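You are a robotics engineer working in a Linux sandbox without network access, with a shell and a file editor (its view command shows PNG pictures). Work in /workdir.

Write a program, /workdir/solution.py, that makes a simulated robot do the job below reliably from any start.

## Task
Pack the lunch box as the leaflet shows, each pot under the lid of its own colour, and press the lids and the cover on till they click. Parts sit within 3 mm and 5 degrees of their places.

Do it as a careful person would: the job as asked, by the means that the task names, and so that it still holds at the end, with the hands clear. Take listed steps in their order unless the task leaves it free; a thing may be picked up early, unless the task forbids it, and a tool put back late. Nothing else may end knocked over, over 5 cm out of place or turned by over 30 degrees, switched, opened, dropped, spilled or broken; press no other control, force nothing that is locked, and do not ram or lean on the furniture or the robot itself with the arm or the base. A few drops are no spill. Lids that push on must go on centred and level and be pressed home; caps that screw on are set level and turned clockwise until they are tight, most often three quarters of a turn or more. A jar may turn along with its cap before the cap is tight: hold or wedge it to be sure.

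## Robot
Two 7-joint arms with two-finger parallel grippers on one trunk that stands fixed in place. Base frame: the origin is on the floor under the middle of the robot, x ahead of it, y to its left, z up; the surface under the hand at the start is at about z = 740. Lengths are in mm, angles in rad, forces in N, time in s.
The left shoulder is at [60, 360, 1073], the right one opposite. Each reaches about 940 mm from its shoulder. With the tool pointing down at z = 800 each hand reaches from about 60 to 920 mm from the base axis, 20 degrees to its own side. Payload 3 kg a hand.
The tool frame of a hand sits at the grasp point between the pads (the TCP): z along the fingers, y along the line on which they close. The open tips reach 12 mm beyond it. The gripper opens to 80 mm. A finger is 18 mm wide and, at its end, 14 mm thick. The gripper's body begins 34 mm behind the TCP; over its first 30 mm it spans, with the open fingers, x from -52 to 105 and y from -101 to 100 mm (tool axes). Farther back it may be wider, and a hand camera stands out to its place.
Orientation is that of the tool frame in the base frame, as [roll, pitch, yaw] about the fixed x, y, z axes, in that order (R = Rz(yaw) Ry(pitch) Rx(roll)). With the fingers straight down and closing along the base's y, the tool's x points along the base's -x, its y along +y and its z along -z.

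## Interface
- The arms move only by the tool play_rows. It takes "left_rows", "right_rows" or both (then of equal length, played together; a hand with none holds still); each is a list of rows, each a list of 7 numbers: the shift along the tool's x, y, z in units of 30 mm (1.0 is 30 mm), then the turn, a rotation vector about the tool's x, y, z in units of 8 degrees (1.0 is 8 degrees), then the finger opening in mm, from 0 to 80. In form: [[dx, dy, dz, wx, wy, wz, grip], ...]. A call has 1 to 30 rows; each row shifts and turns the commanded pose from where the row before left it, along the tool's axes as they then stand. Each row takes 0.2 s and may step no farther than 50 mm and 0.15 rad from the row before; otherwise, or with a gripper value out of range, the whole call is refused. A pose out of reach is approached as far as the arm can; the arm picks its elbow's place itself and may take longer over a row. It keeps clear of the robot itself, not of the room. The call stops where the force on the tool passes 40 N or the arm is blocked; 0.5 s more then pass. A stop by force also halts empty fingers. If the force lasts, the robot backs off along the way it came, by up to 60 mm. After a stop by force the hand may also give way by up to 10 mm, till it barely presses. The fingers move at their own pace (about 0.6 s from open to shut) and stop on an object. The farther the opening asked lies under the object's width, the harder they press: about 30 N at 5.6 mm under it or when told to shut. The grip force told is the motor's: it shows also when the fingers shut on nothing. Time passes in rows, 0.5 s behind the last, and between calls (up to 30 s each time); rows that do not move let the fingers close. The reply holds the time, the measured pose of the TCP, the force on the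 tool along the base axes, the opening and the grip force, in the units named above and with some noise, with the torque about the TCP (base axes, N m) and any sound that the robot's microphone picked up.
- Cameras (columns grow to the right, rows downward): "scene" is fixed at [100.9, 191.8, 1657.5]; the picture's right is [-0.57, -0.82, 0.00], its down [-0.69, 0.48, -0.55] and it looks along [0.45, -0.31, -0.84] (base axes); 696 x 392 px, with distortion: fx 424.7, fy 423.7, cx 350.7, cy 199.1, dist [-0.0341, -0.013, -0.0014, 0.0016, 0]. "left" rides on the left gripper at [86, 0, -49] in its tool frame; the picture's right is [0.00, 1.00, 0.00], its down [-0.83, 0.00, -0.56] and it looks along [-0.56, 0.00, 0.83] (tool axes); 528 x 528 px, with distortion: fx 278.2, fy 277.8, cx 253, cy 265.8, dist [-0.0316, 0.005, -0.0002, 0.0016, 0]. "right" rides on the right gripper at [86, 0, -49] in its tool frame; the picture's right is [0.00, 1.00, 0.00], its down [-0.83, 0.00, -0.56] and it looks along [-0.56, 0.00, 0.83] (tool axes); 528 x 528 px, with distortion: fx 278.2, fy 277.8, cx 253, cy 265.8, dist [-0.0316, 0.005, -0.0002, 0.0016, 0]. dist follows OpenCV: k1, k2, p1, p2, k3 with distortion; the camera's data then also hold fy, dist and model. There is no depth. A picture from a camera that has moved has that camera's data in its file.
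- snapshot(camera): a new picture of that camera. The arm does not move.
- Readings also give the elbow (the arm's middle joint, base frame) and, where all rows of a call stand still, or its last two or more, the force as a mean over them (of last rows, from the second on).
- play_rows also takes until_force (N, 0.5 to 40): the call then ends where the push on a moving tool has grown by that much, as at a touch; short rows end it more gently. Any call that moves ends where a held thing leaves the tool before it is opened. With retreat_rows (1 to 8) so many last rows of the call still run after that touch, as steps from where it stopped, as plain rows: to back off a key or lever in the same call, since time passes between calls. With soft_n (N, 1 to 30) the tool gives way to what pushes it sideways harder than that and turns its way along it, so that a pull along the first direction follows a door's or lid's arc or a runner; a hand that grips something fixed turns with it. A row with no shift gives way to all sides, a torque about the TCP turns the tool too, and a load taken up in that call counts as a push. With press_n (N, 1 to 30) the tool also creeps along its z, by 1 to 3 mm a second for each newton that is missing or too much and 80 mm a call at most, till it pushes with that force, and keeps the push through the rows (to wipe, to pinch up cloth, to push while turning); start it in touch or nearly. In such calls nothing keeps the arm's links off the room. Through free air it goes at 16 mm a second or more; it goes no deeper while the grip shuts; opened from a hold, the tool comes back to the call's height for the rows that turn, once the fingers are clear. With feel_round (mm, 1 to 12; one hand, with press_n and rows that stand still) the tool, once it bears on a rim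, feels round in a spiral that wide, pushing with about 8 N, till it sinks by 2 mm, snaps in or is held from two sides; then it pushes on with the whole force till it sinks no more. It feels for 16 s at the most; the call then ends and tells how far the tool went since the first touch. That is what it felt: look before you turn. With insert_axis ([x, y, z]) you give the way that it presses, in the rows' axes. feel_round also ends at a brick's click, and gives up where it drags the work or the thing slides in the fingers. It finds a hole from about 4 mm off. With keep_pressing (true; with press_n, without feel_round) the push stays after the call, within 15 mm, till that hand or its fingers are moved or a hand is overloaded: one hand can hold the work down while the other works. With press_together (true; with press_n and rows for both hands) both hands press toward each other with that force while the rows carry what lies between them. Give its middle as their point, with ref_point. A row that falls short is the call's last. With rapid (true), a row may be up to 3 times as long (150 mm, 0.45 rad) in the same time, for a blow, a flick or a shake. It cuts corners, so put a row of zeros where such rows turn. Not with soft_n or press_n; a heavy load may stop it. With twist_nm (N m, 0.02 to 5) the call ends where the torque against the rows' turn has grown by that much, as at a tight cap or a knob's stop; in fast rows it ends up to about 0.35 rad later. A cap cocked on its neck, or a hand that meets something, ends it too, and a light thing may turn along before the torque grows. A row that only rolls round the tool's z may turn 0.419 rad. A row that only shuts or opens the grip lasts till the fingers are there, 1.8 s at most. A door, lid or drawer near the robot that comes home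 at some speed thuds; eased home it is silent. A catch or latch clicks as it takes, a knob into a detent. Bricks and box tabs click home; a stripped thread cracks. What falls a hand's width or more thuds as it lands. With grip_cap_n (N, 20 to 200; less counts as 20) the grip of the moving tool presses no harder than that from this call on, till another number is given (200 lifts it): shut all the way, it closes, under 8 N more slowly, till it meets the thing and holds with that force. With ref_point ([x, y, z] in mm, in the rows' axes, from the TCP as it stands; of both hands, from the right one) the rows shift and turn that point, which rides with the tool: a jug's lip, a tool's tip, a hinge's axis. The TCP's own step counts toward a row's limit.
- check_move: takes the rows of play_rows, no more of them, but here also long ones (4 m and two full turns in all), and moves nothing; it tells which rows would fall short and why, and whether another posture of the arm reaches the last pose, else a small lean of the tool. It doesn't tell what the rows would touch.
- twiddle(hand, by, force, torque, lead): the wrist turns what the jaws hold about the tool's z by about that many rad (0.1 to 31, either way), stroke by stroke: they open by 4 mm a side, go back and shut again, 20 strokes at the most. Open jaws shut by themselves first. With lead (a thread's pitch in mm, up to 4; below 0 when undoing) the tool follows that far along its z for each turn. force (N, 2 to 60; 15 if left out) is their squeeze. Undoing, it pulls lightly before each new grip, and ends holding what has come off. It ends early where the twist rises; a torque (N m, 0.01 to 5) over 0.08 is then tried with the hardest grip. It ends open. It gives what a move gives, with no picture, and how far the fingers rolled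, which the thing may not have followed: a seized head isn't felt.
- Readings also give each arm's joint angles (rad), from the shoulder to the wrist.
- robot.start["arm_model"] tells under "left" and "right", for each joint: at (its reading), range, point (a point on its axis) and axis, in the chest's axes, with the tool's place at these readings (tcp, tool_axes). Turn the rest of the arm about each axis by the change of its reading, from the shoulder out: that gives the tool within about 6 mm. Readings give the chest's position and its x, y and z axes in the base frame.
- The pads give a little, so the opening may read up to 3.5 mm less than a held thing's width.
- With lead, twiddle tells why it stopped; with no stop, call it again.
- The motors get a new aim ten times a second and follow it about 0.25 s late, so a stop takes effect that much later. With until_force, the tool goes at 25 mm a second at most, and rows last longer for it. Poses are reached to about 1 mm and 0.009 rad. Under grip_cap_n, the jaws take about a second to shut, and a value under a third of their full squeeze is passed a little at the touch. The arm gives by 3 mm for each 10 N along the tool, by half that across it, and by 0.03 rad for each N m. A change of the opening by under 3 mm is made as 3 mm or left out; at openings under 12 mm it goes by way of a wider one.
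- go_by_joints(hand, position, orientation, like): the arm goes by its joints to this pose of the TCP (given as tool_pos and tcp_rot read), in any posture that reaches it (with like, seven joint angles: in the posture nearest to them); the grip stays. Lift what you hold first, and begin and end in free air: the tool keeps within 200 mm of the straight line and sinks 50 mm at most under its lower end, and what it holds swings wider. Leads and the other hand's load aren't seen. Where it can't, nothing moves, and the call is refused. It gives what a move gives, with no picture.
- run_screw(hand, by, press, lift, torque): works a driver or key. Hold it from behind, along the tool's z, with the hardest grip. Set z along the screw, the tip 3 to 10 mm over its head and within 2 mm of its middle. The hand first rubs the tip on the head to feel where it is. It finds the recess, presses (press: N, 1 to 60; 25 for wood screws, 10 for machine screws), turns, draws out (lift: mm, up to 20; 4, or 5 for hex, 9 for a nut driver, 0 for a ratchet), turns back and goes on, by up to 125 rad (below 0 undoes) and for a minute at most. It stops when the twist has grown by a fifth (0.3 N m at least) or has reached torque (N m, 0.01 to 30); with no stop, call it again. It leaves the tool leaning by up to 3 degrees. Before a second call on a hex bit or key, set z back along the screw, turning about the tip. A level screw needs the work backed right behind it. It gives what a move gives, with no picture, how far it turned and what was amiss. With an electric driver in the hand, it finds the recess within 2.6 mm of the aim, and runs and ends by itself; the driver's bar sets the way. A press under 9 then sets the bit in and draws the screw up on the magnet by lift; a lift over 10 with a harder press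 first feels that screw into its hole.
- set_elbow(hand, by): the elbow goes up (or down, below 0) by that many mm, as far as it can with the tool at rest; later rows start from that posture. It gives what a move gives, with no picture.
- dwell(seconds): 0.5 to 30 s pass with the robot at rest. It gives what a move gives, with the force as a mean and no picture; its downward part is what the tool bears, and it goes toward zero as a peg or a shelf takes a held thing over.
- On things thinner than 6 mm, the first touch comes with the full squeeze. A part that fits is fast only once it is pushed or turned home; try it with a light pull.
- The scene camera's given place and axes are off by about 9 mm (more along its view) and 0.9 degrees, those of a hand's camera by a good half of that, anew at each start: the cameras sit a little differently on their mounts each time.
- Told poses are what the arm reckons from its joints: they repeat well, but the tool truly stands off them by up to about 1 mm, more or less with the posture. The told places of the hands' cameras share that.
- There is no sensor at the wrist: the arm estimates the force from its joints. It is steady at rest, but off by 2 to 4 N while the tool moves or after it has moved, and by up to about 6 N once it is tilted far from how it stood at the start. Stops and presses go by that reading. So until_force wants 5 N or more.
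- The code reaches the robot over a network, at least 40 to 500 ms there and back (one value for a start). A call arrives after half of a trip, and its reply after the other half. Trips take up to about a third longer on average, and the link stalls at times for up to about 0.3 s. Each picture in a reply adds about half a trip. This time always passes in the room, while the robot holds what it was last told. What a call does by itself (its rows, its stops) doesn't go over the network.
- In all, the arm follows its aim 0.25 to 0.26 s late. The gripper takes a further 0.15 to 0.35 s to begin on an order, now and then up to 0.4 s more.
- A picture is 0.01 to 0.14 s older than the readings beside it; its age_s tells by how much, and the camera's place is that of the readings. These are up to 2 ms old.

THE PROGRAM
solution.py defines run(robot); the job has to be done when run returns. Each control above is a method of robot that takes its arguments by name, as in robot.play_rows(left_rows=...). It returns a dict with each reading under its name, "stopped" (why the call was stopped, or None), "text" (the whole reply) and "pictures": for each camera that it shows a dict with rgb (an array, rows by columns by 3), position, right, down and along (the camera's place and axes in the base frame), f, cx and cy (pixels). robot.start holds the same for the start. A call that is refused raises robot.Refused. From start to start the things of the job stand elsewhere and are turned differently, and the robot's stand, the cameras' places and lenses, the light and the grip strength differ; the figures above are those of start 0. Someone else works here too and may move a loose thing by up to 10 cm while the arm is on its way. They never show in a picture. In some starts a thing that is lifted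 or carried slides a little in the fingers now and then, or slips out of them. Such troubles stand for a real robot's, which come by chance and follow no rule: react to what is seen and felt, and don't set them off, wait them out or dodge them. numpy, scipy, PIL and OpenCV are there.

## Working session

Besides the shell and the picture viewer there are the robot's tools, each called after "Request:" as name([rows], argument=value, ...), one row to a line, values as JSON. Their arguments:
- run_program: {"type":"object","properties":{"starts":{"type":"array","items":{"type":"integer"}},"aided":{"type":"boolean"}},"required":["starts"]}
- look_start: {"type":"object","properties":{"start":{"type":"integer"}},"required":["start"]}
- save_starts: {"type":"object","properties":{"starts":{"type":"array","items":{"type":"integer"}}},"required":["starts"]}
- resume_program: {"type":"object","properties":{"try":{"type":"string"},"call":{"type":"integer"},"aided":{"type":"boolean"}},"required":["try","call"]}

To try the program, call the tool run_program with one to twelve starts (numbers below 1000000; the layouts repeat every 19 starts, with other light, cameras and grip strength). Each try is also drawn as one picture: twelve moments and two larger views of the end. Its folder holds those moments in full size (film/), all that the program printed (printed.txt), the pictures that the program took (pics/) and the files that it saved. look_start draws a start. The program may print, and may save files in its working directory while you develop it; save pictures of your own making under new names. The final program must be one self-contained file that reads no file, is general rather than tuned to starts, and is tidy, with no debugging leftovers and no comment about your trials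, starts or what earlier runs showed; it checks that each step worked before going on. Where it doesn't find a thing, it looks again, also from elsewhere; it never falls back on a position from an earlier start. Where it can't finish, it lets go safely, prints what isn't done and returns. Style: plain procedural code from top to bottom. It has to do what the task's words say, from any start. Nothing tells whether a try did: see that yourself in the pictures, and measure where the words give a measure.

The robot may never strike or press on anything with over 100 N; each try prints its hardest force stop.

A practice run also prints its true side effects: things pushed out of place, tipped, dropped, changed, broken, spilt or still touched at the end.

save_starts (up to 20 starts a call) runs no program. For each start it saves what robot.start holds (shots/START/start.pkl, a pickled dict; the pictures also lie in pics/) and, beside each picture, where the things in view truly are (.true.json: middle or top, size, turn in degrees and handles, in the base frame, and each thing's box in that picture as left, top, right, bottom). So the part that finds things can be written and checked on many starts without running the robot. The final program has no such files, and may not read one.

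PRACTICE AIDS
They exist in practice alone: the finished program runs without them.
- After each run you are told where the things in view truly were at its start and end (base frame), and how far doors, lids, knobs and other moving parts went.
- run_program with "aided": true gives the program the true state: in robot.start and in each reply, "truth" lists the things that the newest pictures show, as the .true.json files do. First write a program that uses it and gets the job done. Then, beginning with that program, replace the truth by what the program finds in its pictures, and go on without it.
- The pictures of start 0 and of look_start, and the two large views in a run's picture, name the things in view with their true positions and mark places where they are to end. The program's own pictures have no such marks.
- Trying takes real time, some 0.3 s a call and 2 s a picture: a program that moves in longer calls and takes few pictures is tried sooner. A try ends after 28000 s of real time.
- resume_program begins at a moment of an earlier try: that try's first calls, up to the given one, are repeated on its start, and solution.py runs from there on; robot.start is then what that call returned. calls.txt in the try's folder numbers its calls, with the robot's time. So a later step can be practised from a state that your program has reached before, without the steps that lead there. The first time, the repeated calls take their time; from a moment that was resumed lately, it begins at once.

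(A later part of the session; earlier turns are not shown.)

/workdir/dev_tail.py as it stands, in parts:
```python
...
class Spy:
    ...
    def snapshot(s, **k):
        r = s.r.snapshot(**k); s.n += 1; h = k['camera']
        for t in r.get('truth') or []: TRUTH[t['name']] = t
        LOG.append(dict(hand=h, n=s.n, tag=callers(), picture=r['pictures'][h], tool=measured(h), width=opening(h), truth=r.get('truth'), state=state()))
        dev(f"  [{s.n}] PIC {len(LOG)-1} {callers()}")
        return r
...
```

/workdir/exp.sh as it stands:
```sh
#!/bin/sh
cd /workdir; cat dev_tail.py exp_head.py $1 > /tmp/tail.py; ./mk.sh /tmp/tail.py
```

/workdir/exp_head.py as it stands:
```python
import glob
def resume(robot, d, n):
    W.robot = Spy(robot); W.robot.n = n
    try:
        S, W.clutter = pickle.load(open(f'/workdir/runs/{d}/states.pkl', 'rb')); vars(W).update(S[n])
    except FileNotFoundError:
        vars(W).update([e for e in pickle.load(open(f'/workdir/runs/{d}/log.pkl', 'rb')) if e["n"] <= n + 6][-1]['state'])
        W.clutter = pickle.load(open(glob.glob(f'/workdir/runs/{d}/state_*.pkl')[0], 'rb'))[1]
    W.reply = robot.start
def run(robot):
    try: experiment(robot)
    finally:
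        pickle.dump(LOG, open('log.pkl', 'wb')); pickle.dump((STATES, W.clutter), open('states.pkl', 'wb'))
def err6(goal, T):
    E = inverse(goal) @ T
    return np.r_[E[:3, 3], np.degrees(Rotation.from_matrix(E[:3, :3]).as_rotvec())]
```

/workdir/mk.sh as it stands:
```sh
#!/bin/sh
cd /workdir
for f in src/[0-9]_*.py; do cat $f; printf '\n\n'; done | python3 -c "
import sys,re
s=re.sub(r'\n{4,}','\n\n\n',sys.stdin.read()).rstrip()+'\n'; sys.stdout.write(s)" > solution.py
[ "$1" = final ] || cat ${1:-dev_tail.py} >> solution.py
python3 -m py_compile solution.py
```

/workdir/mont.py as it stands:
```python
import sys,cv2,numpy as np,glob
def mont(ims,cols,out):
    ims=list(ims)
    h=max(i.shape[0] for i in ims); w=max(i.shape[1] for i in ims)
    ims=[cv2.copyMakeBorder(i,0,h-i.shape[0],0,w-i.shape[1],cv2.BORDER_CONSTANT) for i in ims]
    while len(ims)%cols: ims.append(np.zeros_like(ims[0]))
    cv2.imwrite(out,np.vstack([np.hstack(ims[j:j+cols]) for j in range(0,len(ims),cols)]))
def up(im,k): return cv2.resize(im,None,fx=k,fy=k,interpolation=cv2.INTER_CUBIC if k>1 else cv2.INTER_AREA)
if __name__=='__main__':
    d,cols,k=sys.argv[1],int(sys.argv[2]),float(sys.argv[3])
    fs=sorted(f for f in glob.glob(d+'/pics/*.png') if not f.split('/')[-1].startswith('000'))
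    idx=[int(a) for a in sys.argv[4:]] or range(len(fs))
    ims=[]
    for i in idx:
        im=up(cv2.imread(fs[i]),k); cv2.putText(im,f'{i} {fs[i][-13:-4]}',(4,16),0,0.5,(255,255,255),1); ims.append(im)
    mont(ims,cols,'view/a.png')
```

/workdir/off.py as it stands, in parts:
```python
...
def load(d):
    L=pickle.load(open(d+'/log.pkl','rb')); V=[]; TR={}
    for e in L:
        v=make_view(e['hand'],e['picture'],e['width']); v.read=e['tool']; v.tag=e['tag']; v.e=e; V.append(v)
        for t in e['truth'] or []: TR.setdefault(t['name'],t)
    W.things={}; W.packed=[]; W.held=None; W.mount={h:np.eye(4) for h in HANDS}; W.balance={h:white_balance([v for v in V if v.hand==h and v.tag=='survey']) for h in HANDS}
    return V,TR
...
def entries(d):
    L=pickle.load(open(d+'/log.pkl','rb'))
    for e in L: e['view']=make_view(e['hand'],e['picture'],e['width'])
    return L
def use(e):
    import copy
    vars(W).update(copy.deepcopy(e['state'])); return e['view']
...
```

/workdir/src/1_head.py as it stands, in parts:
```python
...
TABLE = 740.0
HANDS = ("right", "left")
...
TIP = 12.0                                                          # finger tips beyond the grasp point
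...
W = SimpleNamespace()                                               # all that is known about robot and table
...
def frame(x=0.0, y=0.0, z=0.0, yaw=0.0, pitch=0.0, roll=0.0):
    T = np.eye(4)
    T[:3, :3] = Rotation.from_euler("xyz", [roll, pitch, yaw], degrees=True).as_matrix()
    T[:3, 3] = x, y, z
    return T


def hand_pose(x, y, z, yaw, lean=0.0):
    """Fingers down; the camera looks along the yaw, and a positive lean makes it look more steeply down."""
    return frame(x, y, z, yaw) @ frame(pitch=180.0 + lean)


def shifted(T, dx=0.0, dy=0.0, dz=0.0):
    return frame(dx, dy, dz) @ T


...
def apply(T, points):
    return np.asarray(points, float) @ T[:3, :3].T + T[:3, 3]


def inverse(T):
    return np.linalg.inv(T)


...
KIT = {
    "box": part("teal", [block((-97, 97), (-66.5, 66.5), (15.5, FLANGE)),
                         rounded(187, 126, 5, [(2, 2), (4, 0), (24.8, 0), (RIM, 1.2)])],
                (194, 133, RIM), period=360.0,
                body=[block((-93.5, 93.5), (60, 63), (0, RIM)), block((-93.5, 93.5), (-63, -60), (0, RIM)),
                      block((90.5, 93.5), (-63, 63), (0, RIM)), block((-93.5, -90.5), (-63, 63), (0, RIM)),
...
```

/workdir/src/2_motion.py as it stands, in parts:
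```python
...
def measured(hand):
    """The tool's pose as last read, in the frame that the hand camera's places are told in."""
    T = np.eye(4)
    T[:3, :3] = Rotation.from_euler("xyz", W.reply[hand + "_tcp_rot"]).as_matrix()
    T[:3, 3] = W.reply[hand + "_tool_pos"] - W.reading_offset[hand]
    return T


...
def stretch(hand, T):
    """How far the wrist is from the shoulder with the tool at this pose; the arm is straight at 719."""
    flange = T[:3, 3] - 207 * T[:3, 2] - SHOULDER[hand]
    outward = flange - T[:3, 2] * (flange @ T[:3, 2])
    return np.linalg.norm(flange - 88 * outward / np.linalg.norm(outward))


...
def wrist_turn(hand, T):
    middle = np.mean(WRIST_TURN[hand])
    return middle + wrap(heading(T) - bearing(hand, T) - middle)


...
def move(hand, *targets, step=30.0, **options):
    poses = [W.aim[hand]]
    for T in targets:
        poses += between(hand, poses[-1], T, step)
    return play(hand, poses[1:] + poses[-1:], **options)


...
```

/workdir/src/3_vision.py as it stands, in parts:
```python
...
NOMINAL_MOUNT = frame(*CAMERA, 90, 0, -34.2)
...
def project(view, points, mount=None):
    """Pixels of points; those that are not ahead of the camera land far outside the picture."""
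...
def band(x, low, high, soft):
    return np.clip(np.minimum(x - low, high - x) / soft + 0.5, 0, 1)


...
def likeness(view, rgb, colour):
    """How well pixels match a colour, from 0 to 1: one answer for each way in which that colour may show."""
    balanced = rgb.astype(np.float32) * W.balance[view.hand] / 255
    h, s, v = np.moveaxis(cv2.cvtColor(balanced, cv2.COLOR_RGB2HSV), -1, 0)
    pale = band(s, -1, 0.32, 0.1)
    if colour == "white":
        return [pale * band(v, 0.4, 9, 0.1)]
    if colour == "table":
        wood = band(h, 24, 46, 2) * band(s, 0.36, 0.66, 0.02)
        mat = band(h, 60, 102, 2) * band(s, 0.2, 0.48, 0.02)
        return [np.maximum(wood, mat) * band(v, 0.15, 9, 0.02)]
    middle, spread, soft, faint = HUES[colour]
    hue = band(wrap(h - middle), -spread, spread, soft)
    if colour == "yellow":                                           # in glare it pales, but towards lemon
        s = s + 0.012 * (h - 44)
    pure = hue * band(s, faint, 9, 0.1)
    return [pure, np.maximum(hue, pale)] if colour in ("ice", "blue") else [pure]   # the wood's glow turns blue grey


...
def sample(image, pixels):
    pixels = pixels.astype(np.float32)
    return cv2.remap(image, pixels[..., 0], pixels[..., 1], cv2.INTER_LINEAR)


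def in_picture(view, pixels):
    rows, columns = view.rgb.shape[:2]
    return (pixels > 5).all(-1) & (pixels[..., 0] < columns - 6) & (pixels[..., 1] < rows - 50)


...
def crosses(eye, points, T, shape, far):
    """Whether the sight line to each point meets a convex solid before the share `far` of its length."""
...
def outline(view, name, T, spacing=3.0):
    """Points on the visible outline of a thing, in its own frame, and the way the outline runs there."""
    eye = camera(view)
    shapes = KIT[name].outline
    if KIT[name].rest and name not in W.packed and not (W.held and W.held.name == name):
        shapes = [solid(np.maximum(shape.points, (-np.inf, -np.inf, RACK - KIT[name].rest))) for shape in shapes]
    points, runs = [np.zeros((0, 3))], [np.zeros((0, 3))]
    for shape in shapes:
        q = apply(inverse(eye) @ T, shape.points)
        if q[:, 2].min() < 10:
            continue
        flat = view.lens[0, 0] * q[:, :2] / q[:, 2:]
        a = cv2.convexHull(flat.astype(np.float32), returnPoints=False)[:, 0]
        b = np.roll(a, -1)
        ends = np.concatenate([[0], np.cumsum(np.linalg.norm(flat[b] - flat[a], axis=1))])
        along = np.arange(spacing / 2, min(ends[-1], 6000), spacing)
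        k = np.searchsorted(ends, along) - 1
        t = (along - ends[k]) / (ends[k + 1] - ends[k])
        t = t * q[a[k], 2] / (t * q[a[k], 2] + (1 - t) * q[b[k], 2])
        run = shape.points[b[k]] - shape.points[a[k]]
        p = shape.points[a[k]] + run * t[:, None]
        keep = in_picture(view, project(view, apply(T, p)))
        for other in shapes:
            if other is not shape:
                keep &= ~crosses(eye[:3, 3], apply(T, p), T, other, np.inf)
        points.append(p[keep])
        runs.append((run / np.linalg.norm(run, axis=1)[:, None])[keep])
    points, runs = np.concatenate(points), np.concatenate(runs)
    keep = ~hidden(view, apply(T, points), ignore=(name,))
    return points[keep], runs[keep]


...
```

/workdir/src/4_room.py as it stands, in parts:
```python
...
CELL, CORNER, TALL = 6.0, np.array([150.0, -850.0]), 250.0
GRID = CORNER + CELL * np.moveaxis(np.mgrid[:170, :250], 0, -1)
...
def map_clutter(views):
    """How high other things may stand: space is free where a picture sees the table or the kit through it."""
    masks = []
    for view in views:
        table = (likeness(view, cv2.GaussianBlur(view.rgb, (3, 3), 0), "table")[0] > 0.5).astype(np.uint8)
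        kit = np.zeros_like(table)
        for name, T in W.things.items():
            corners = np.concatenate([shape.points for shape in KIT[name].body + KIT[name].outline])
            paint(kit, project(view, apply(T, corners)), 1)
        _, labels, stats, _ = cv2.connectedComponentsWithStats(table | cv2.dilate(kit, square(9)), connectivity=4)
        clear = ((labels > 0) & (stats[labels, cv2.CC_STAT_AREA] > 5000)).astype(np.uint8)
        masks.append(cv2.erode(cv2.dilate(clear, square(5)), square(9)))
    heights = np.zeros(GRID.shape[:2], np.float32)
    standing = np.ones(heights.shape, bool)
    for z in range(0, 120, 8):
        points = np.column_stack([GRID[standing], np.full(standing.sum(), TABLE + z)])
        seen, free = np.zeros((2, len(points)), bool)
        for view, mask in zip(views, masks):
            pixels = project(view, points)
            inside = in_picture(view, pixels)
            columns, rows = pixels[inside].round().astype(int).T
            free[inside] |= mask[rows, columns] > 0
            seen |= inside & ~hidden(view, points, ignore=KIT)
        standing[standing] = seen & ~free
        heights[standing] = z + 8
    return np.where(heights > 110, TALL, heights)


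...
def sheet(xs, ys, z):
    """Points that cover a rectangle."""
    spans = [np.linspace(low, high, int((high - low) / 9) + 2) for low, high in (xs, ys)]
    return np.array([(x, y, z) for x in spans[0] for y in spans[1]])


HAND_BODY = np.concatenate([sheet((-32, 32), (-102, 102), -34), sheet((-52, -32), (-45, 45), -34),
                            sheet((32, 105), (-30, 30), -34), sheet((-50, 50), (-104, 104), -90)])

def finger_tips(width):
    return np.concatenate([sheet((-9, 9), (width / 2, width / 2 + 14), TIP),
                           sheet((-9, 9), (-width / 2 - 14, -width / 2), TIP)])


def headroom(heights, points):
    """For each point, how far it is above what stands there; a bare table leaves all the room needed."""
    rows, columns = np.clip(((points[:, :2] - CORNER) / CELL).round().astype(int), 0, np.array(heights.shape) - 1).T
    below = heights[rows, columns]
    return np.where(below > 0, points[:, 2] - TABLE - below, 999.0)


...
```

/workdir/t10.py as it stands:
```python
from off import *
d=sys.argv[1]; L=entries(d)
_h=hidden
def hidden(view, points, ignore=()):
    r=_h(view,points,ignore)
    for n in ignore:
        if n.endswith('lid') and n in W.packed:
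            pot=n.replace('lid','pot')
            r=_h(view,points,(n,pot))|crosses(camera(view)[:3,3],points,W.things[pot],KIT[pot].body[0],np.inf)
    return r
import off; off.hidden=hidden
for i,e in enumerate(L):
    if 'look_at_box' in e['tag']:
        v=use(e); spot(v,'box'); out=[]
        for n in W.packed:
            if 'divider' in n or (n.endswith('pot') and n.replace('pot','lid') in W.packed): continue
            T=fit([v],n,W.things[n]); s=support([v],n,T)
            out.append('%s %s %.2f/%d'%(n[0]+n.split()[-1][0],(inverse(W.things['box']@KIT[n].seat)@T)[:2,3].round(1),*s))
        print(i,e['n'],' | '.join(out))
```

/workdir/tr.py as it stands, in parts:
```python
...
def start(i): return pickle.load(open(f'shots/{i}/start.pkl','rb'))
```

View /workdir/view/a.png

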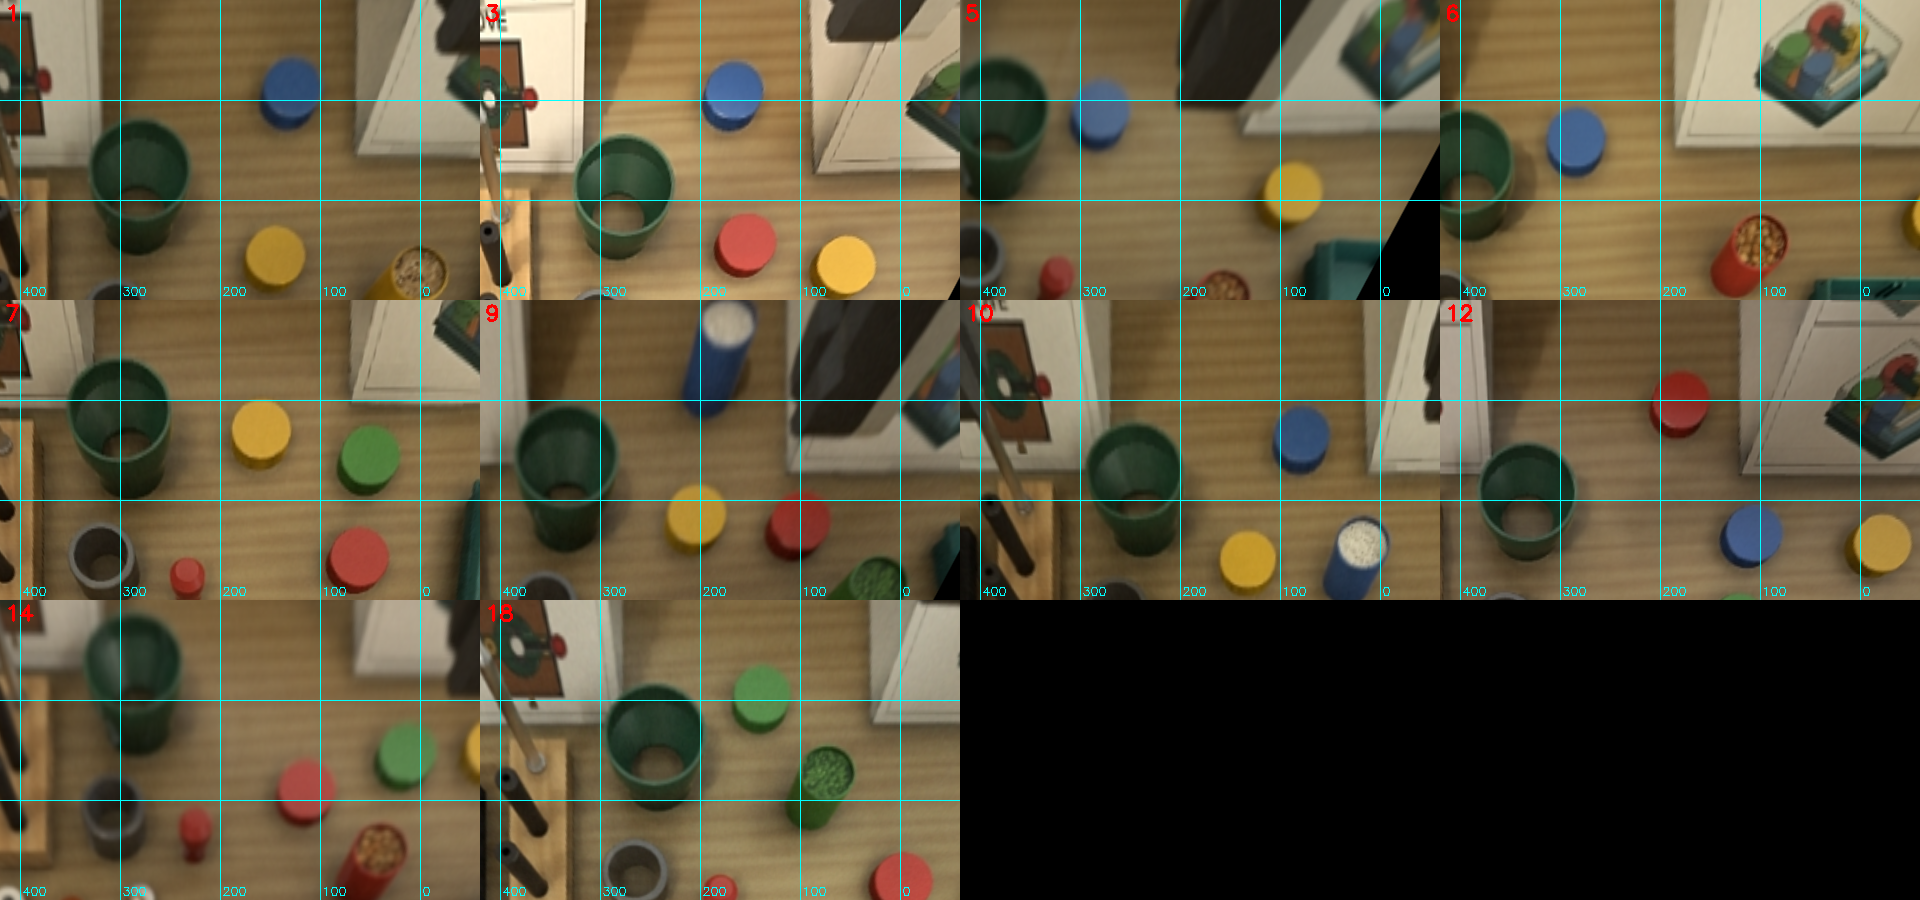

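```bash
cd /workdir && cat > e1.py <<'EOF'
def experiment(robot):
    W.robot, W.reply, W.held, W.packed, W.snapped = Spy(robot), robot.start, None, [], False
    W.reading_offset = {hand: np.zeros(3) for hand in HANDS}
    W.aim = {hand: measured(hand) for hand in HANDS}
    W.grip = {hand: 80.0 for hand in HANDS}
    W.mount = {hand: np.eye(4) for hand in HANDS}
    pickle.dump(robot.start['arm_model'], open('arm.pkl','wb'))
    move('left', hand_pose(520,170,930,0))
    done=False
    for down in ((0,0,-1),(1,0,0),(-1,0,0),(0,0,1)):
        C=np.eye(4); C[:3,2]=(0,1,0); C[:3,1]=down; C[:3,0]=np.cross(C[:3,1],C[:3,2]); C[:3,3]=(520,-170,985)
        T=C@inverse(NOMINAL_MOUNT)
        try:
            r=robot.go_by_joints(hand='right',position=T[:3,3].tolist(),orientation=Rotation.from_matrix(T[:3,:3]).as_euler('xyz').tolist()); done=True; break
        except robot.Refused as e: print(down,e)
    poses=[]
    for yaw in (0,-45,-90,-135,-180,45,80):
        move('left', hand_pose(520,170,930,yaw))
        snapshot('right'); poses.append(measured('left'))
    pickle.dump(poses,open('poses.pkl','wb'))
    r=robot.check_move(left_rows=[[0,0,0,0,0,-10,80],[0,0,0,0,0,-10,80],[20,0,0,0,0,0,80]])
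    print({k:v for k,v in r.items() if k!='pictures'})
    W.clutter=None
EOF
./exp.sh e1.py
```

```text
(no output)
```

Request:
run_program(starts=[3], aided=true)

```text
start 3: the program ran to its end; ended at 22 s after 18 calls; force stops 0; side effects: none; picture: runs/019_start3/film.png
truly, at the start (base frame, mm): lunch box middle [557.0, -141.0, 753.0], turned 164.0 degrees; white divider middle [460.0, -342.0, 760.0], turned -89.0 degrees; orange divider middle [502.0, -341.0, 760.0], turned -89.0 degrees; red pot middle [370.0, -95.0, 761.0], turned 22.0 degrees; yellow pot middle [470.0, 190.0, 761.0], turned 7.0 degrees; green pot middle [599.0, 32.0, 761.0], turned 62.0 degrees; blue pot middle [584.0, 190.0, 761.0], turned -27.0 degrees; ice pack middle [732.0, -133.0, 757.0], turned 177.0 degrees; picnic spoon middle [519.0, -474.0, 746.0], turned -115.0 degrees; red lid middle [754.0, 166.0, 746.0], turned -45.0 degrees; yellow lid middle [731.0, 72.0, 746.0], turned -167.0 degrees; green lid middle [449.0, 41.0, 746.0], turned -56.0 degrees; blue lid middle [899.0, 179.0, 746.0], turned 154.0 degrees; lunch box cover middle [741.0, -357.0, 768.0], turned -91.0 degrees; pillar middle [659.0, 400.0, 781.0], turned -90.0 degrees; dome nut middle [592.0, 285.0, 751.0], turned -90.0 degrees
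truly, at the end (base frame, mm): lunch box middle [557.0, -141.0, 753.0], turned 164.0 degrees; white divider middle [460.0, -342.0, 760.0], turned -89.0 degrees; orange divider middle [502.0, -341.0, 760.0], turned -89.0 degrees; red pot middle [370.0, -95.0, 761.0], turned 22.0 degrees; yellow pot middle [470.0, 190.0, 761.0], turned 7.0 degrees; green pot middle [599.0, 32.0, 761.0], turned 62.0 degrees; blue pot middle [584.0, 190.0, 761.0], turned -27.0 degrees; ice pack middle [732.0, -133.0, 757.0], turned 177.0 degrees; picnic spoon middle [519.0, -474.0, 746.0], turned -115.0 degrees; red lid middle [754.0, 166.0, 746.0], turned -45.0 degrees; yellow lid middle [731.0, 72.0, 746.0], turned -167.0 degrees; green lid middle [449.0, 41.0, 746.0], turned -56.0 degrees; blue lid middle [899.0, 179.0, 746.0], turned 154.0 degrees; lunch box cover middle [741.0, -357.0, 768.0], turned -91.0 degrees; grinding cone middle [530.0, 285.0, 753.0], turned -90.0 degrees; crank grip middle [650.0, 233.0, 758.0], turned -90.0 degrees
d fall short': 'row 1, 2, 3 (row 1: joint 7 at its end (1 is at the shoulder); short by 0.0 mm and 0.262 rad; no clear posture reaches the last pose from here; it does with the tool turned by [0.454, -0.262, 0.0] rad about the base axes)', 'truth': [{'name': 'lunch box', 'centre': [557.0, -141.0, 753.0], 'size': [194.0, 133.0, 26.0], 'yaw': 164.0, 'tilt': 0, 'foot_top_z': [740.0, 766.0]}, {'name': 'white divider', 'centre': [460.0, -342.0, 760.0], 'size': [127.0, 4.0, 32.0], 'yaw': -89.0, 'tilt': 0, 'foot_top_z': [744.0, 776.0]}, {'name': 'orange divider', 'centre': [502.0, -341.0, 760.0], 'size': [119.0, 4.0, 32.0], 'yaw': -89.0, 'tilt': 0, 'foot_top_z': [744.0, 776.0]}, {'name': 'red pot', 'centre': [370.0, -95.0, 761.0], 'size': [49.0, 49.0,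 42.0], 'yaw': 22.0, 'tilt': 0, 'foot_top_z': [740.0, 782.0]}, {'name': 'yellow pot', 'centre': [470.0, 190.0, 761.0], 'size': [49.0, 49.0, 42.0], 'yaw': 7.0, 'tilt': 0, 'foot_top_z': [740.0, 782.0]}, {'name': 'green pot', 'centre': [599.0, 32.0, 761.0], 'size': [49.0, 49.0, 42.0], 'yaw': 62.0, 'tilt': 0, 'foot_top_z': [740.0, 782.0]}, {'name': 'blue pot', 'centre': [584.0, 190.0, 761.0], 'size': [49.0, 49.0, 42.0], 'yaw': -27.0, 'tilt': 0, 'foot_top_z': [740.0, 782.0]}, {'name': 'ice pack', 'centre': [732.0, -133.0, 757.0], 'size': [47.0, 116.0, 34.0], 'yaw': 177.0, 'tilt': 0, 'foot_top_z': [740.0, 774.0]}, {'name': 'picnic spoon', 'centre': [519.0, -474.0, 746.0], 'size': [29.0, 100.0, 13.0], 'yaw': -115.0, 'tilt': 0, 'foot_top_z': [740.0, 753.0]}, {'name': 'red lid', 'centre': [754.0, 166.0, 746.0], 'size': [56.0, 56.0, 12.0], 'yaw': -45.0, 'tilt': 0, 'foot_top_z': [740.0, 752.0]}, {'name': 'yellow lid', 'centre': [731.0, 72.0, 746.0], 'size': [56.0, 56.0, 12.0], 'yaw': -167.0, 'tilt': 0, 'foot_top_z': [740.0, 752.0]}, {'name': 'green lid', 'centre': [449.0, 41.0, 746.0], 'size': [56.0, 56.0, 12.0], 'yaw': -56.0, 'tilt': 0, 'foot_top_z': [740.0, 752.0]}, {'name': 'blue lid', 'centre': [899.0, 179.0, 746.0], 'size': [56.0, 56.0, 12.0], 'yaw': 154.0, 'tilt': 0, 'foot_top_z': [740.0, 752.0]}, {'name': 'lunch box cover', 'centre': [741.0, -357.0, 768.0], 'size': [194.0, 133.0, 57.0], 'yaw': -91.0, 'tilt': 0, 'foot_top_z': [740.0, 797.0]}, {'name': 'grinding cone', 'centre': [530.0, 285.0, 753.0], 'size': [36.0, 36.0, 26.0], 'yaw': -90.0, 'tilt': 0, 'foot_top_z': [740.0, 766.0]}, {'name': 'crank grip', 'centre': [650.0, 233.0, 758.0], 'size': [32.0, 32.0, 37.0], 'yaw': -90.0, 'tilt': 0, 'foot_top_z': [740.0, 777.0]}]}
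```

```bash
cd /workdir; ls runs/019_start3; cut -c1-500 runs/019_start3/printed.txt | head -5; cat > t15.py <<'EOF'
from off import *
L=entries('runs/019_start3'); P=pickle.load(open('runs/019_start3/poses.pkl','rb'))
S=entries('runs/018_start3')[19]['state']; W.mount=S['mount']; ims=[]
for e,T in zip(L,P):
    v=e['view']; k=2; im=up(v.rgb[:,:,::-1].copy(),k)
    p=project(v,apply(T,HAND_BODY))
    for q in (p+.5)*k:
        if 0<=q[0]<1056 and 0<=q[1]<1056: cv2.circle(im,(int(q[0]),int(q[1])),1,(255,0,255),-1)
    ims.append(im[150:800,200:860].copy())
mont(ims[:6],3,'view/a.png')
EOF
python3 t15.py
```

```text
arm.pkl
calls.txt
dev.txt
film
film.png
log.pkl
pics
poses.pkl
printed.txt
solution.py
states.pkl
(0, 0, -1) it found no way there; nothing moved
{'stopped': None, 'text': 'left hand would fall short: row 1, 2, 3 (row 1: joint 7 at its end (1 is at the shoulder); short by 0.0 mm and 0.262 rad; no clear posture reaches the last pose from here; it does with the tool turned by [0.454, -0.262, 0.0] rad about the base axes)', 'left hand would fall short': 'row 1, 2, 3 (row 1: joint 7 at its end (1 is at the shoulder); short by 0.0 mm and 0.262 rad; no clear posture reaches the last pose from here; it does with the tool turned by [0.454, -0.262
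```

View /workdir/view/a.png

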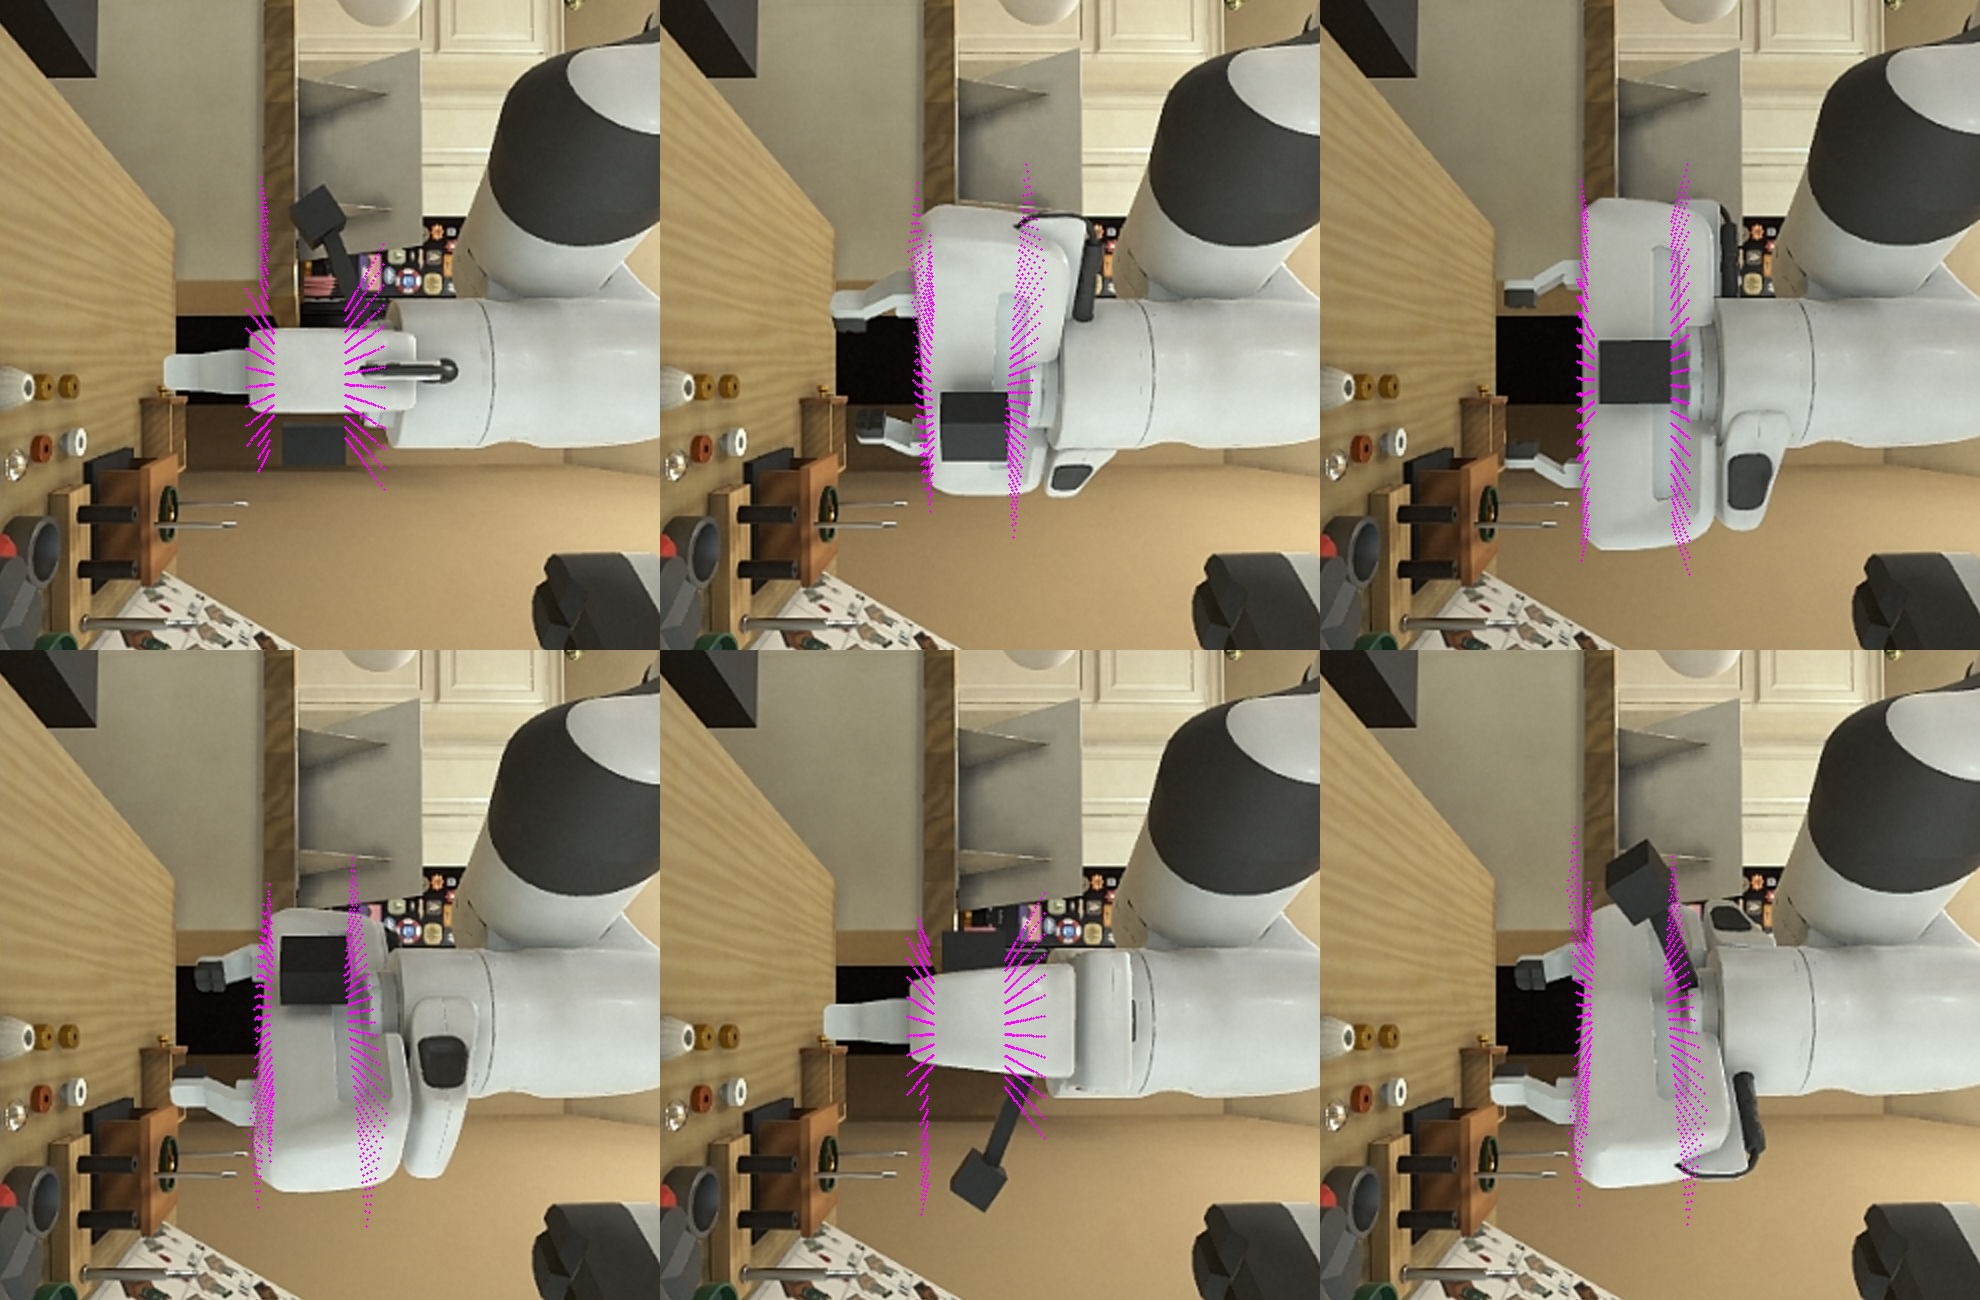

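```bash
cd /workdir && cat > ik.py <<'EOF'
from off import *
A=pickle.load(open('runs/019_start3/arm.pkl','rb'))
CH=np.array([0,0,1072.9])
def fk(hand,q):
    m=A[hand]; T=np.eye(4); pts=[]
    for j,a in zip(m['joints'],q):
        R=np.eye(4); R[:3,:3]=Rotation.from_rotvec(np.array(j['axis'])*(a-j['at'])).as_matrix(); p=np.array(j['point']); R[:3,3]=p-R[:3,:3]@p
        pts.append(apply(T,p)+CH); T=T@R
    E=np.eye(4); E[:3,:3]=np.array(m['tool_axes']).T; E[:3,3]=m['tcp']
    return shifted(T@E,*CH),pts
def ik(hand,T,q0,w=0.02):
    lo,hi=np.array([j['range'] for j in A[hand]['joints']]).T
    def f(q):
        E=inverse(T)@fk(hand,q)[0]
        return np.r_[E[:3,3],200*Rotation.from_matrix(E[:3,:3]).as_rotvec(),w*(q-q0),2*q[2]]
    r=least_squares(f,q0); return r.x,np.linalg.norm(r.fun[:6])
if __name__=='__main__':
    print({k:(v if k!='joints' else None) for k,v in A['left'].items()} if isinstance(A['left'],dict) else A['left'])
    for j in A['left']['joints']: print(j)
    for lean in (30,45,-30):
      for yaw in ((180,165,150,135) if lean>0 else (0,-15,-30,-45)):
        q=np.array([j['at'] for j in A['left']['joints']]); P=hand_pose(651,211,1020,0)
        G=hand_pose(890,185,757,yaw,lean)
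        seq=[hand_pose(651+239*t,211-26*t,1020-263*t,(yaw-360 if yaw>90 else yaw)*t,lean*t) for t in np.linspace(0,1,10)]
        for T in seq: q,e=ik('left',T,q)
        print(lean,yaw,q.round(2),round(e,1),'stretch %.0f turn %.0f'%(stretch('left',G),wrist_turn('left',G)))
EOF
python3 ik.py
```

```text
{'at': [0.04136, -0.02443, 0.01117, 2.17381, 0.00052, 0.99449, 0.05009], 'range': [[-2.86234, 2.86234], [-1.72788, 1.72788], [-2.86234, 2.86234], [0.10472, 3.03687], [-2.86234, 2.86234], [-0.57596, 3.12414], [-3.64774, 2.07694]], 'point': [[60.0, 360.0, 0.0], [60.0, 360.0, 0.0], [52.3, 360.3, 315.9], [134.6, 356.0, 317.9], [500.7, 336.7, 177.1], [500.7, 336.7, 177.1], [588.4, 332.1, 69.9]], 'axis': [[0.0, 0.0, -1.0], [0.0414, 0.9991, 0.0], [0.0245, -0.001, -0.9997], [0.0526, 0.9986, 0.0003], [-0.8361, 0.0439, 0.5467], [0.0524, 0.9986, -0.0001], [0.0021, 0.0, 1.0]], 'slides': [False, False, False, False, False, False, False], 'tcp': [588.2, 332.1, -30.1], 'tool_axes': [[-1.0, 0.0022, 0.0021], [0.0022, 1.0, 0.0], [-0.0021, 0.0, -1.0]]}Traceback (most recent call last):
  File "/workdir/ik.py", line 19, in <module>
    for j in A['left']['joints']: print(j)
             ~~~~~~~~~^^^^^^^^^^
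KeyError: 'joints'
```

```bash
cd /workdir && python3 - <<'EOF'
s=open('ik.py').read()
s=s.replace("CH=np.array","for m in A.values():\n    if isinstance(m,dict) and 'at' in m: m['joints']=[dict(at=a,range=r,point=p,axis=np.array(x)/np.linalg.norm(x)) for a,r,p,x in zip(m['at'],m['range'],m['point'],m['axis'])]\nCH=np.array",1)
s=s.replace("    print({k:(v if k!='joints' else None) for k,v in A['left'].items()} if isinstance(A['left'],dict) else A['left'])\n    for j in A['left']['joints']: print(j)\n","    print(A['right']['range'][4:])\n")
open('ik.py','w').write(s)
EOF
python3 ik.py
```

```text
[[-2.86234, 2.86234], [-0.57596, 3.12414], [-3.64774, 2.07694]]
30 180 [ 0.2   1.28  0.    0.99 -0.29  0.36 -2.69] 0.0 stretch 694 turn -168
30 165 [ 0.21  1.28  0.    1.02  0.08  0.33 -3.26] 0.0 stretch 693 turn -183
30 150 [ 0.21  1.29  0.    0.97  0.4   0.41 -3.79] 0.0 stretch 696 turn -198
30 135 [ 0.18  1.33  0.    0.86  0.55  0.58 -4.15] 0.0 stretch 704 turn -213
45 180 [ 0.14  1.3   0.    1.   -1.08  0.11 -1.96] 0.0 stretch 681 turn -168
45 165 [ 0.28  1.31  0.    1.06  0.71 -0.02 -3.85] 0.0 stretch 680 turn -183
45 150 [ 0.25  1.29  0.    1.    1.15  0.21 -4.48] 0.0 stretch 682 turn -198
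45 135 [ 0.2   1.29  0.    0.96  1.15  0.44 -4.69] 0.0 stretch 689 turn -213
-30 0 [ 0.2   1.28 -0.    0.99 -0.29  0.36  0.45] 0.0 stretch 694 turn 12
-30 -15 [ 0.21  1.28  0.    1.02  0.08  0.33 -0.12] 0.0 stretch 693 turn -3
-30 -30 [ 0.21  1.29  0.    0.97  0.4   0.41 -0.65] 0.0 stretch 696 turn -18
-30 -45 [ 0.18  1.33  0.    0.86  0.55  0.58 -1.01] 0.0 stretch 704 turn -33
```

```bash
cd /workdir && cat > t16.py <<'EOF'
from off import *
for d in ('018_start0','018_start1','018_start2','018_start3','015_start8'):
    L=entries('runs/'+d); use(L[19]); off=np.array({'0':(0,-100),'2':(50,50)}.get(d[-1],(0,0)))
    def hsv(v,P):
        p=project(v,P); p=p[in_picture(v,p)]
        if len(p)<20: return None
        rgb=sample(cv2.GaussianBlur(v.rgb,(3,3),0),p[None])
        h=cv2.cvtColor(rgb.astype(np.float32)*W.balance[v.hand]/255,cv2.COLOR_RGB2HSV)[0]
        return np.percentile(h,[5,50,95],axis=0).T.round(2).tolist()
    g=np.mgrid[-25:26:5,-25:26:5].reshape(2,-1).T
    print(d,'hopper',hsv(L[1]['view'],np.c_[g+(775,285)+off,np.full(len(g),TABLE+40)]))
    g=np.mgrid[560:800:10,-720:-620:10].reshape(2,-1).T
    print('     mat',hsv(L[4]['view'],np.c_[g+off,np.full(len(g),TABLE)]))
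    g=np.mgrid[600:800:10,-50:100:10].reshape(2,-1).T
    print('     wood',hsv(L[2]['view'],np.c_[g+off,np.full(len(g),TABLE)]))
EOF
python3 t16.py; for s in 0 1 2 3; do grep -m1 "take>set_grip" runs/018_start$s/dev.txt | cut -c1-110; done
```

```text
018_start0 hopper [[37.02, 53.83, 135.38], [0.35, 0.42, 0.47], [0.17, 0.24, 0.37]]
     mat [[74.61, 76.6, 78.18], [0.24, 0.28, 0.3], [0.41, 0.44, 0.49]]
     wood [[34.67, 36.7, 101.73], [0.44, 0.47, 0.54], [0.33, 0.57, 0.64]]
018_start1 hopper [[37.14, 54.95, 133.71], [0.34, 0.44, 0.47], [0.15, 0.21, 0.32]]
     mat [[76.48, 79.26, 82.36], [0.24, 0.27, 0.3], [0.43, 0.46, 0.48]]
     wood [[34.65, 36.3, 159.01], [0.38, 0.47, 0.59], [0.25, 0.52, 0.61]]
018_start2 hopper [[36.24, 102.18, 132.86], [0.29, 0.43, 0.5], [0.13, 0.2, 0.29]]
     mat [[74.99, 76.61, 78.58], [0.27, 0.3, 0.31], [0.51, 0.54, 0.58]]
     wood [[6.4, 36.29, 160.85], [0.4, 0.49, 0.76], [0.32, 0.54, 0.68]]
018_start3 hopper [[35.09, 55.33, 129.23], [0.34, 0.4, 0.47], [0.24, 0.35, 0.55]]
     mat [[70.11, 71.87, 74.01], [0.22, 0.26, 0.3], [0.53, 0.58, 0.64]]
     wood [[36.0, 37.44, 58.6], [0.43, 0.46, 0.62], [0.64, 0.87, 1.02]]
015_start8 hopper [[35.9, 69.25, 134.24], [0.36, 0.43, 0.5], [0.16, 0.26, 0.42]]
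     mat [[75.61, 78.56, 80.35], [0.25, 0.28, 0.3], [0.61, 0.65, 0.67]]
     wood [[34.1, 36.23, 40.22], [0.44, 0.48, 0.74], [0.52, 0.64, 0.81]]
  [81] take>take>set_grip r n=3 pos [ 534.8 -443.7  773.6] F [-0.2 -1.  -0.6] w 3.7 30.7
  [79] take>take>set_grip r n=3 pos [ 476.5 -349.   773.5] F [ 0.3 -0.5 -0.5] w 3.7 34.5
  [81] take>take>set_grip r n=3 pos [ 556.7 -272.   773.1] F [0.2 1.1 0.3] w 3.5 32.2
  [79] take>take>set_grip r n=3 pos [ 459.6 -342.5  773.3] F [ 0.2 -0.4  0.5] w 3.5 34.8
```

```bash
cd /workdir && cp -r src src_v1 && python3 - <<'EOF'
p='src/3_vision.py'; s=open(p).read()
s=s.replace("mat = band(h, 60, 102, 2) * band(s, 0.2, 0.48, 0.02)","mat = band(h, 62, 92, 2) * band(s, 0.16, 0.36, 0.02)")
s=s.replace('''        keep = in_picture(view, project(view, apply(T, p)))
        for other in shapes:
            if other is not shape:
                keep &= ~crosses(eye[:3, 3], apply(T, p), T, other, np.inf)
''','''        keep = in_picture(view, project(view, apply(T, p)))
        if name in W.packed and name.endswith("pot"):                # its foot is lost in the dark of the box
            keep &= p[:, 2] > 30
        for pose, other in [(T, other) for other in shapes if other is not shape] + alike:
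            keep &= ~crosses(eye[:3, 3], apply(T, p), pose, other, np.inf)
''')
s=s.replace('''    points, runs = [np.zeros((0, 3))], [np.zeros((0, 3))]
''','''    alike = [(W.things[other], shape) for other in W.packed for shape in KIT[other].outline
             if other != name and KIT[other].colour == KIT[name].colour]
    points, runs = [np.zeros((0, 3))], [np.zeros((0, 3))]
''')
s=s.replace('''    keep = ~hidden(view, apply(T, points), ignore=(name,))''','''    keep = ~hidden(view, apply(T, points), ignore=(name, name.replace("lid", "pot")))''')
open(p,'w').write(s)

p='src/4_room.py'; s=open(p).read()
s=s.replace('''    return np.where(heights > 110, TALL, heights)
''','''    heights[heights > 110] = TALL
    x = GRID[..., 0]
    front = np.where((heights == TALL) & (x > 740), x, 2000).min(0)  # at the back stand leaflets, leaning away
    front = cv2.erode(front[None], np.ones((1, 21), np.uint8))
    slope = np.where((front > 770) & (x >= front), (x - front + CELL) / np.tan(np.radians(23)), TALL)
    return np.minimum(heights, slope).astype(np.float32)
''')
a=s.index("HAND_BODY ="); b=s.index("def headroom")
s=s[:a]+'''HAND_BODY = np.concatenate([sheet((-19, 19), (-101, 101), -36), sheet((-26, 26), (-101, 101), -70),
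                            sheet((-31, 31), (-101, 101), -110), sheet((-46, 46), (-46, 46), -112),
                            sheet((-46, 46), (-46, 46), -170), sheet((-56, -32), (-14, 14), -46),
                            sheet((70, 108), (-14, 14), -50)])


def finger_points(width):
    """The tips and knuckles of the fingers in the tool frame."""
    finger = np.concatenate([sheet((-9, 9), (0, 14), TIP), sheet((-10, 10), (10, 27), -20)]) + (0, width / 2, 0)
    return np.concatenate([finger, finger * (1, -1, 1)])


'''+s[b:]
s=s.replace("finger_tips(","finger_points(")
s=s.replace('''    return np.where(below > 0, points[:, 2] - TABLE - below, 999.0)''','''    return np.where(below > 0, points[:, 2] - TABLE - below, 999.0)''')
open(p,'w').write(s)
EOF
cat > t12.py <<'EOF'
from off import *
ims=[]
for d in sys.argv[1:]:
    L=entries(d); use(L[19]); C=W.clutter=map_clutter([e['view'] for e in L[:19]])
    im=cv2.applyColorMap(np.clip(C*2,0,255).astype(np.uint8),cv2.COLORMAP_JET); im[C==0]=40
    k=4; im=cv2.resize(im,None,fx=k,fy=k,interpolation=cv2.INTER_NEAREST)
    px=lambda p:(((p[...,:2]-CORNER)/CELL+.5)*k)[...,::-1].astype(np.int32)
    for n,T in W.things.items():
        for sh in KIT[n].body: cv2.polylines(im,[cv2.convexHull(px(apply(T,sh.points)))],True,(255,255,255),1)
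    for x in range(300,1101,100): cv2.line(im,px(np.array([x,-850])),px(np.array([x,650])),(120,120,120),1)
    for y in range(-800,601,100): cv2.line(im,px(np.array([150,y])),px(np.array([1200,y])),(120,120,120),1)
    ims.append(im[::-1,::-1][80:600,60:960].copy())
mont(ims,2,'view/a.png')
EOF
python3 t12.py runs/018_start3 runs/018_start1 runs/018_start0 runs/018_start2; sed -i '/^_h=hidden/,/^import off/d' t10.py; python3 t10.py runs/018_start2 | head -12
```

```text
21 100 
24 130 
27 157 rp [ 1.2 -1.3] 0.72/43
30 186 rp [ 1.  -1.4] 0.70/44 | yp [ 0.5 -0.8] 0.87/53
33 210 rp [ 1.1 -1.4] 0.73/44 | yp [ 0.5 -0.8] 0.91/53 | gp [ 0.4 -0.5] 0.83/54
36 234 rp [ 1.2 -1.4] 0.68/44 | yp [ 0.5 -0.7] 0.87/52 | gp [ 0.3 -0.6] 0.83/54 | bp [-0.5 -0.9] 0.85/68
41 284 yp [ 0.5 -0.7] 0.79/53 | gp [ 0.4 -0.5] 0.80/54 | bp [-0.3 -0.9] 0.75/68 | rl [ 0.2 -0.1] 0.98/59
46 333 gp [-0.2 -0.6] 0.91/53 | bp [-0.3 -0.9] 0.78/68 | rl [ 0.1 -0.1] 0.98/58 | yl [-1.6  2.5] 0.94/70
49 365 bp [-0.9 -1.6] 0.76/67 | rl [ 0.  -0.7] 0.91/99 | yl [-0.1  2.5] 0.80/71 | gl [0.4 0.4] 0.79/171
53 404 rl [-0.2  0.1] 0.90/59 | yl [-3.6 -1.3] 0.90/61 | gl [0.5 0.6] 0.83/63 | bl [-0.4 -0.4] 0.94/94
56 431 rl [ 0.3 -0.1] 0.83/54 | yl [-3.1 -1. ] 0.82/68 | gl [1.  0.6] 0.87/99 | bl [-0.1 -0.3] 0.94/101 | ip [-2.8  0.4] 0.84/99
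59 455 rl [0.2 0.3] 0.82/100 | yl [-3.8 -2. ] 0.72/85 | gl [0.5 1.6] 0.84/56 | bl [-0.7 -0.1] 0.81/68 | ip [0.3 0.5] 0.95/94 | ss [-3.2 -0.5] 0.79/97
```

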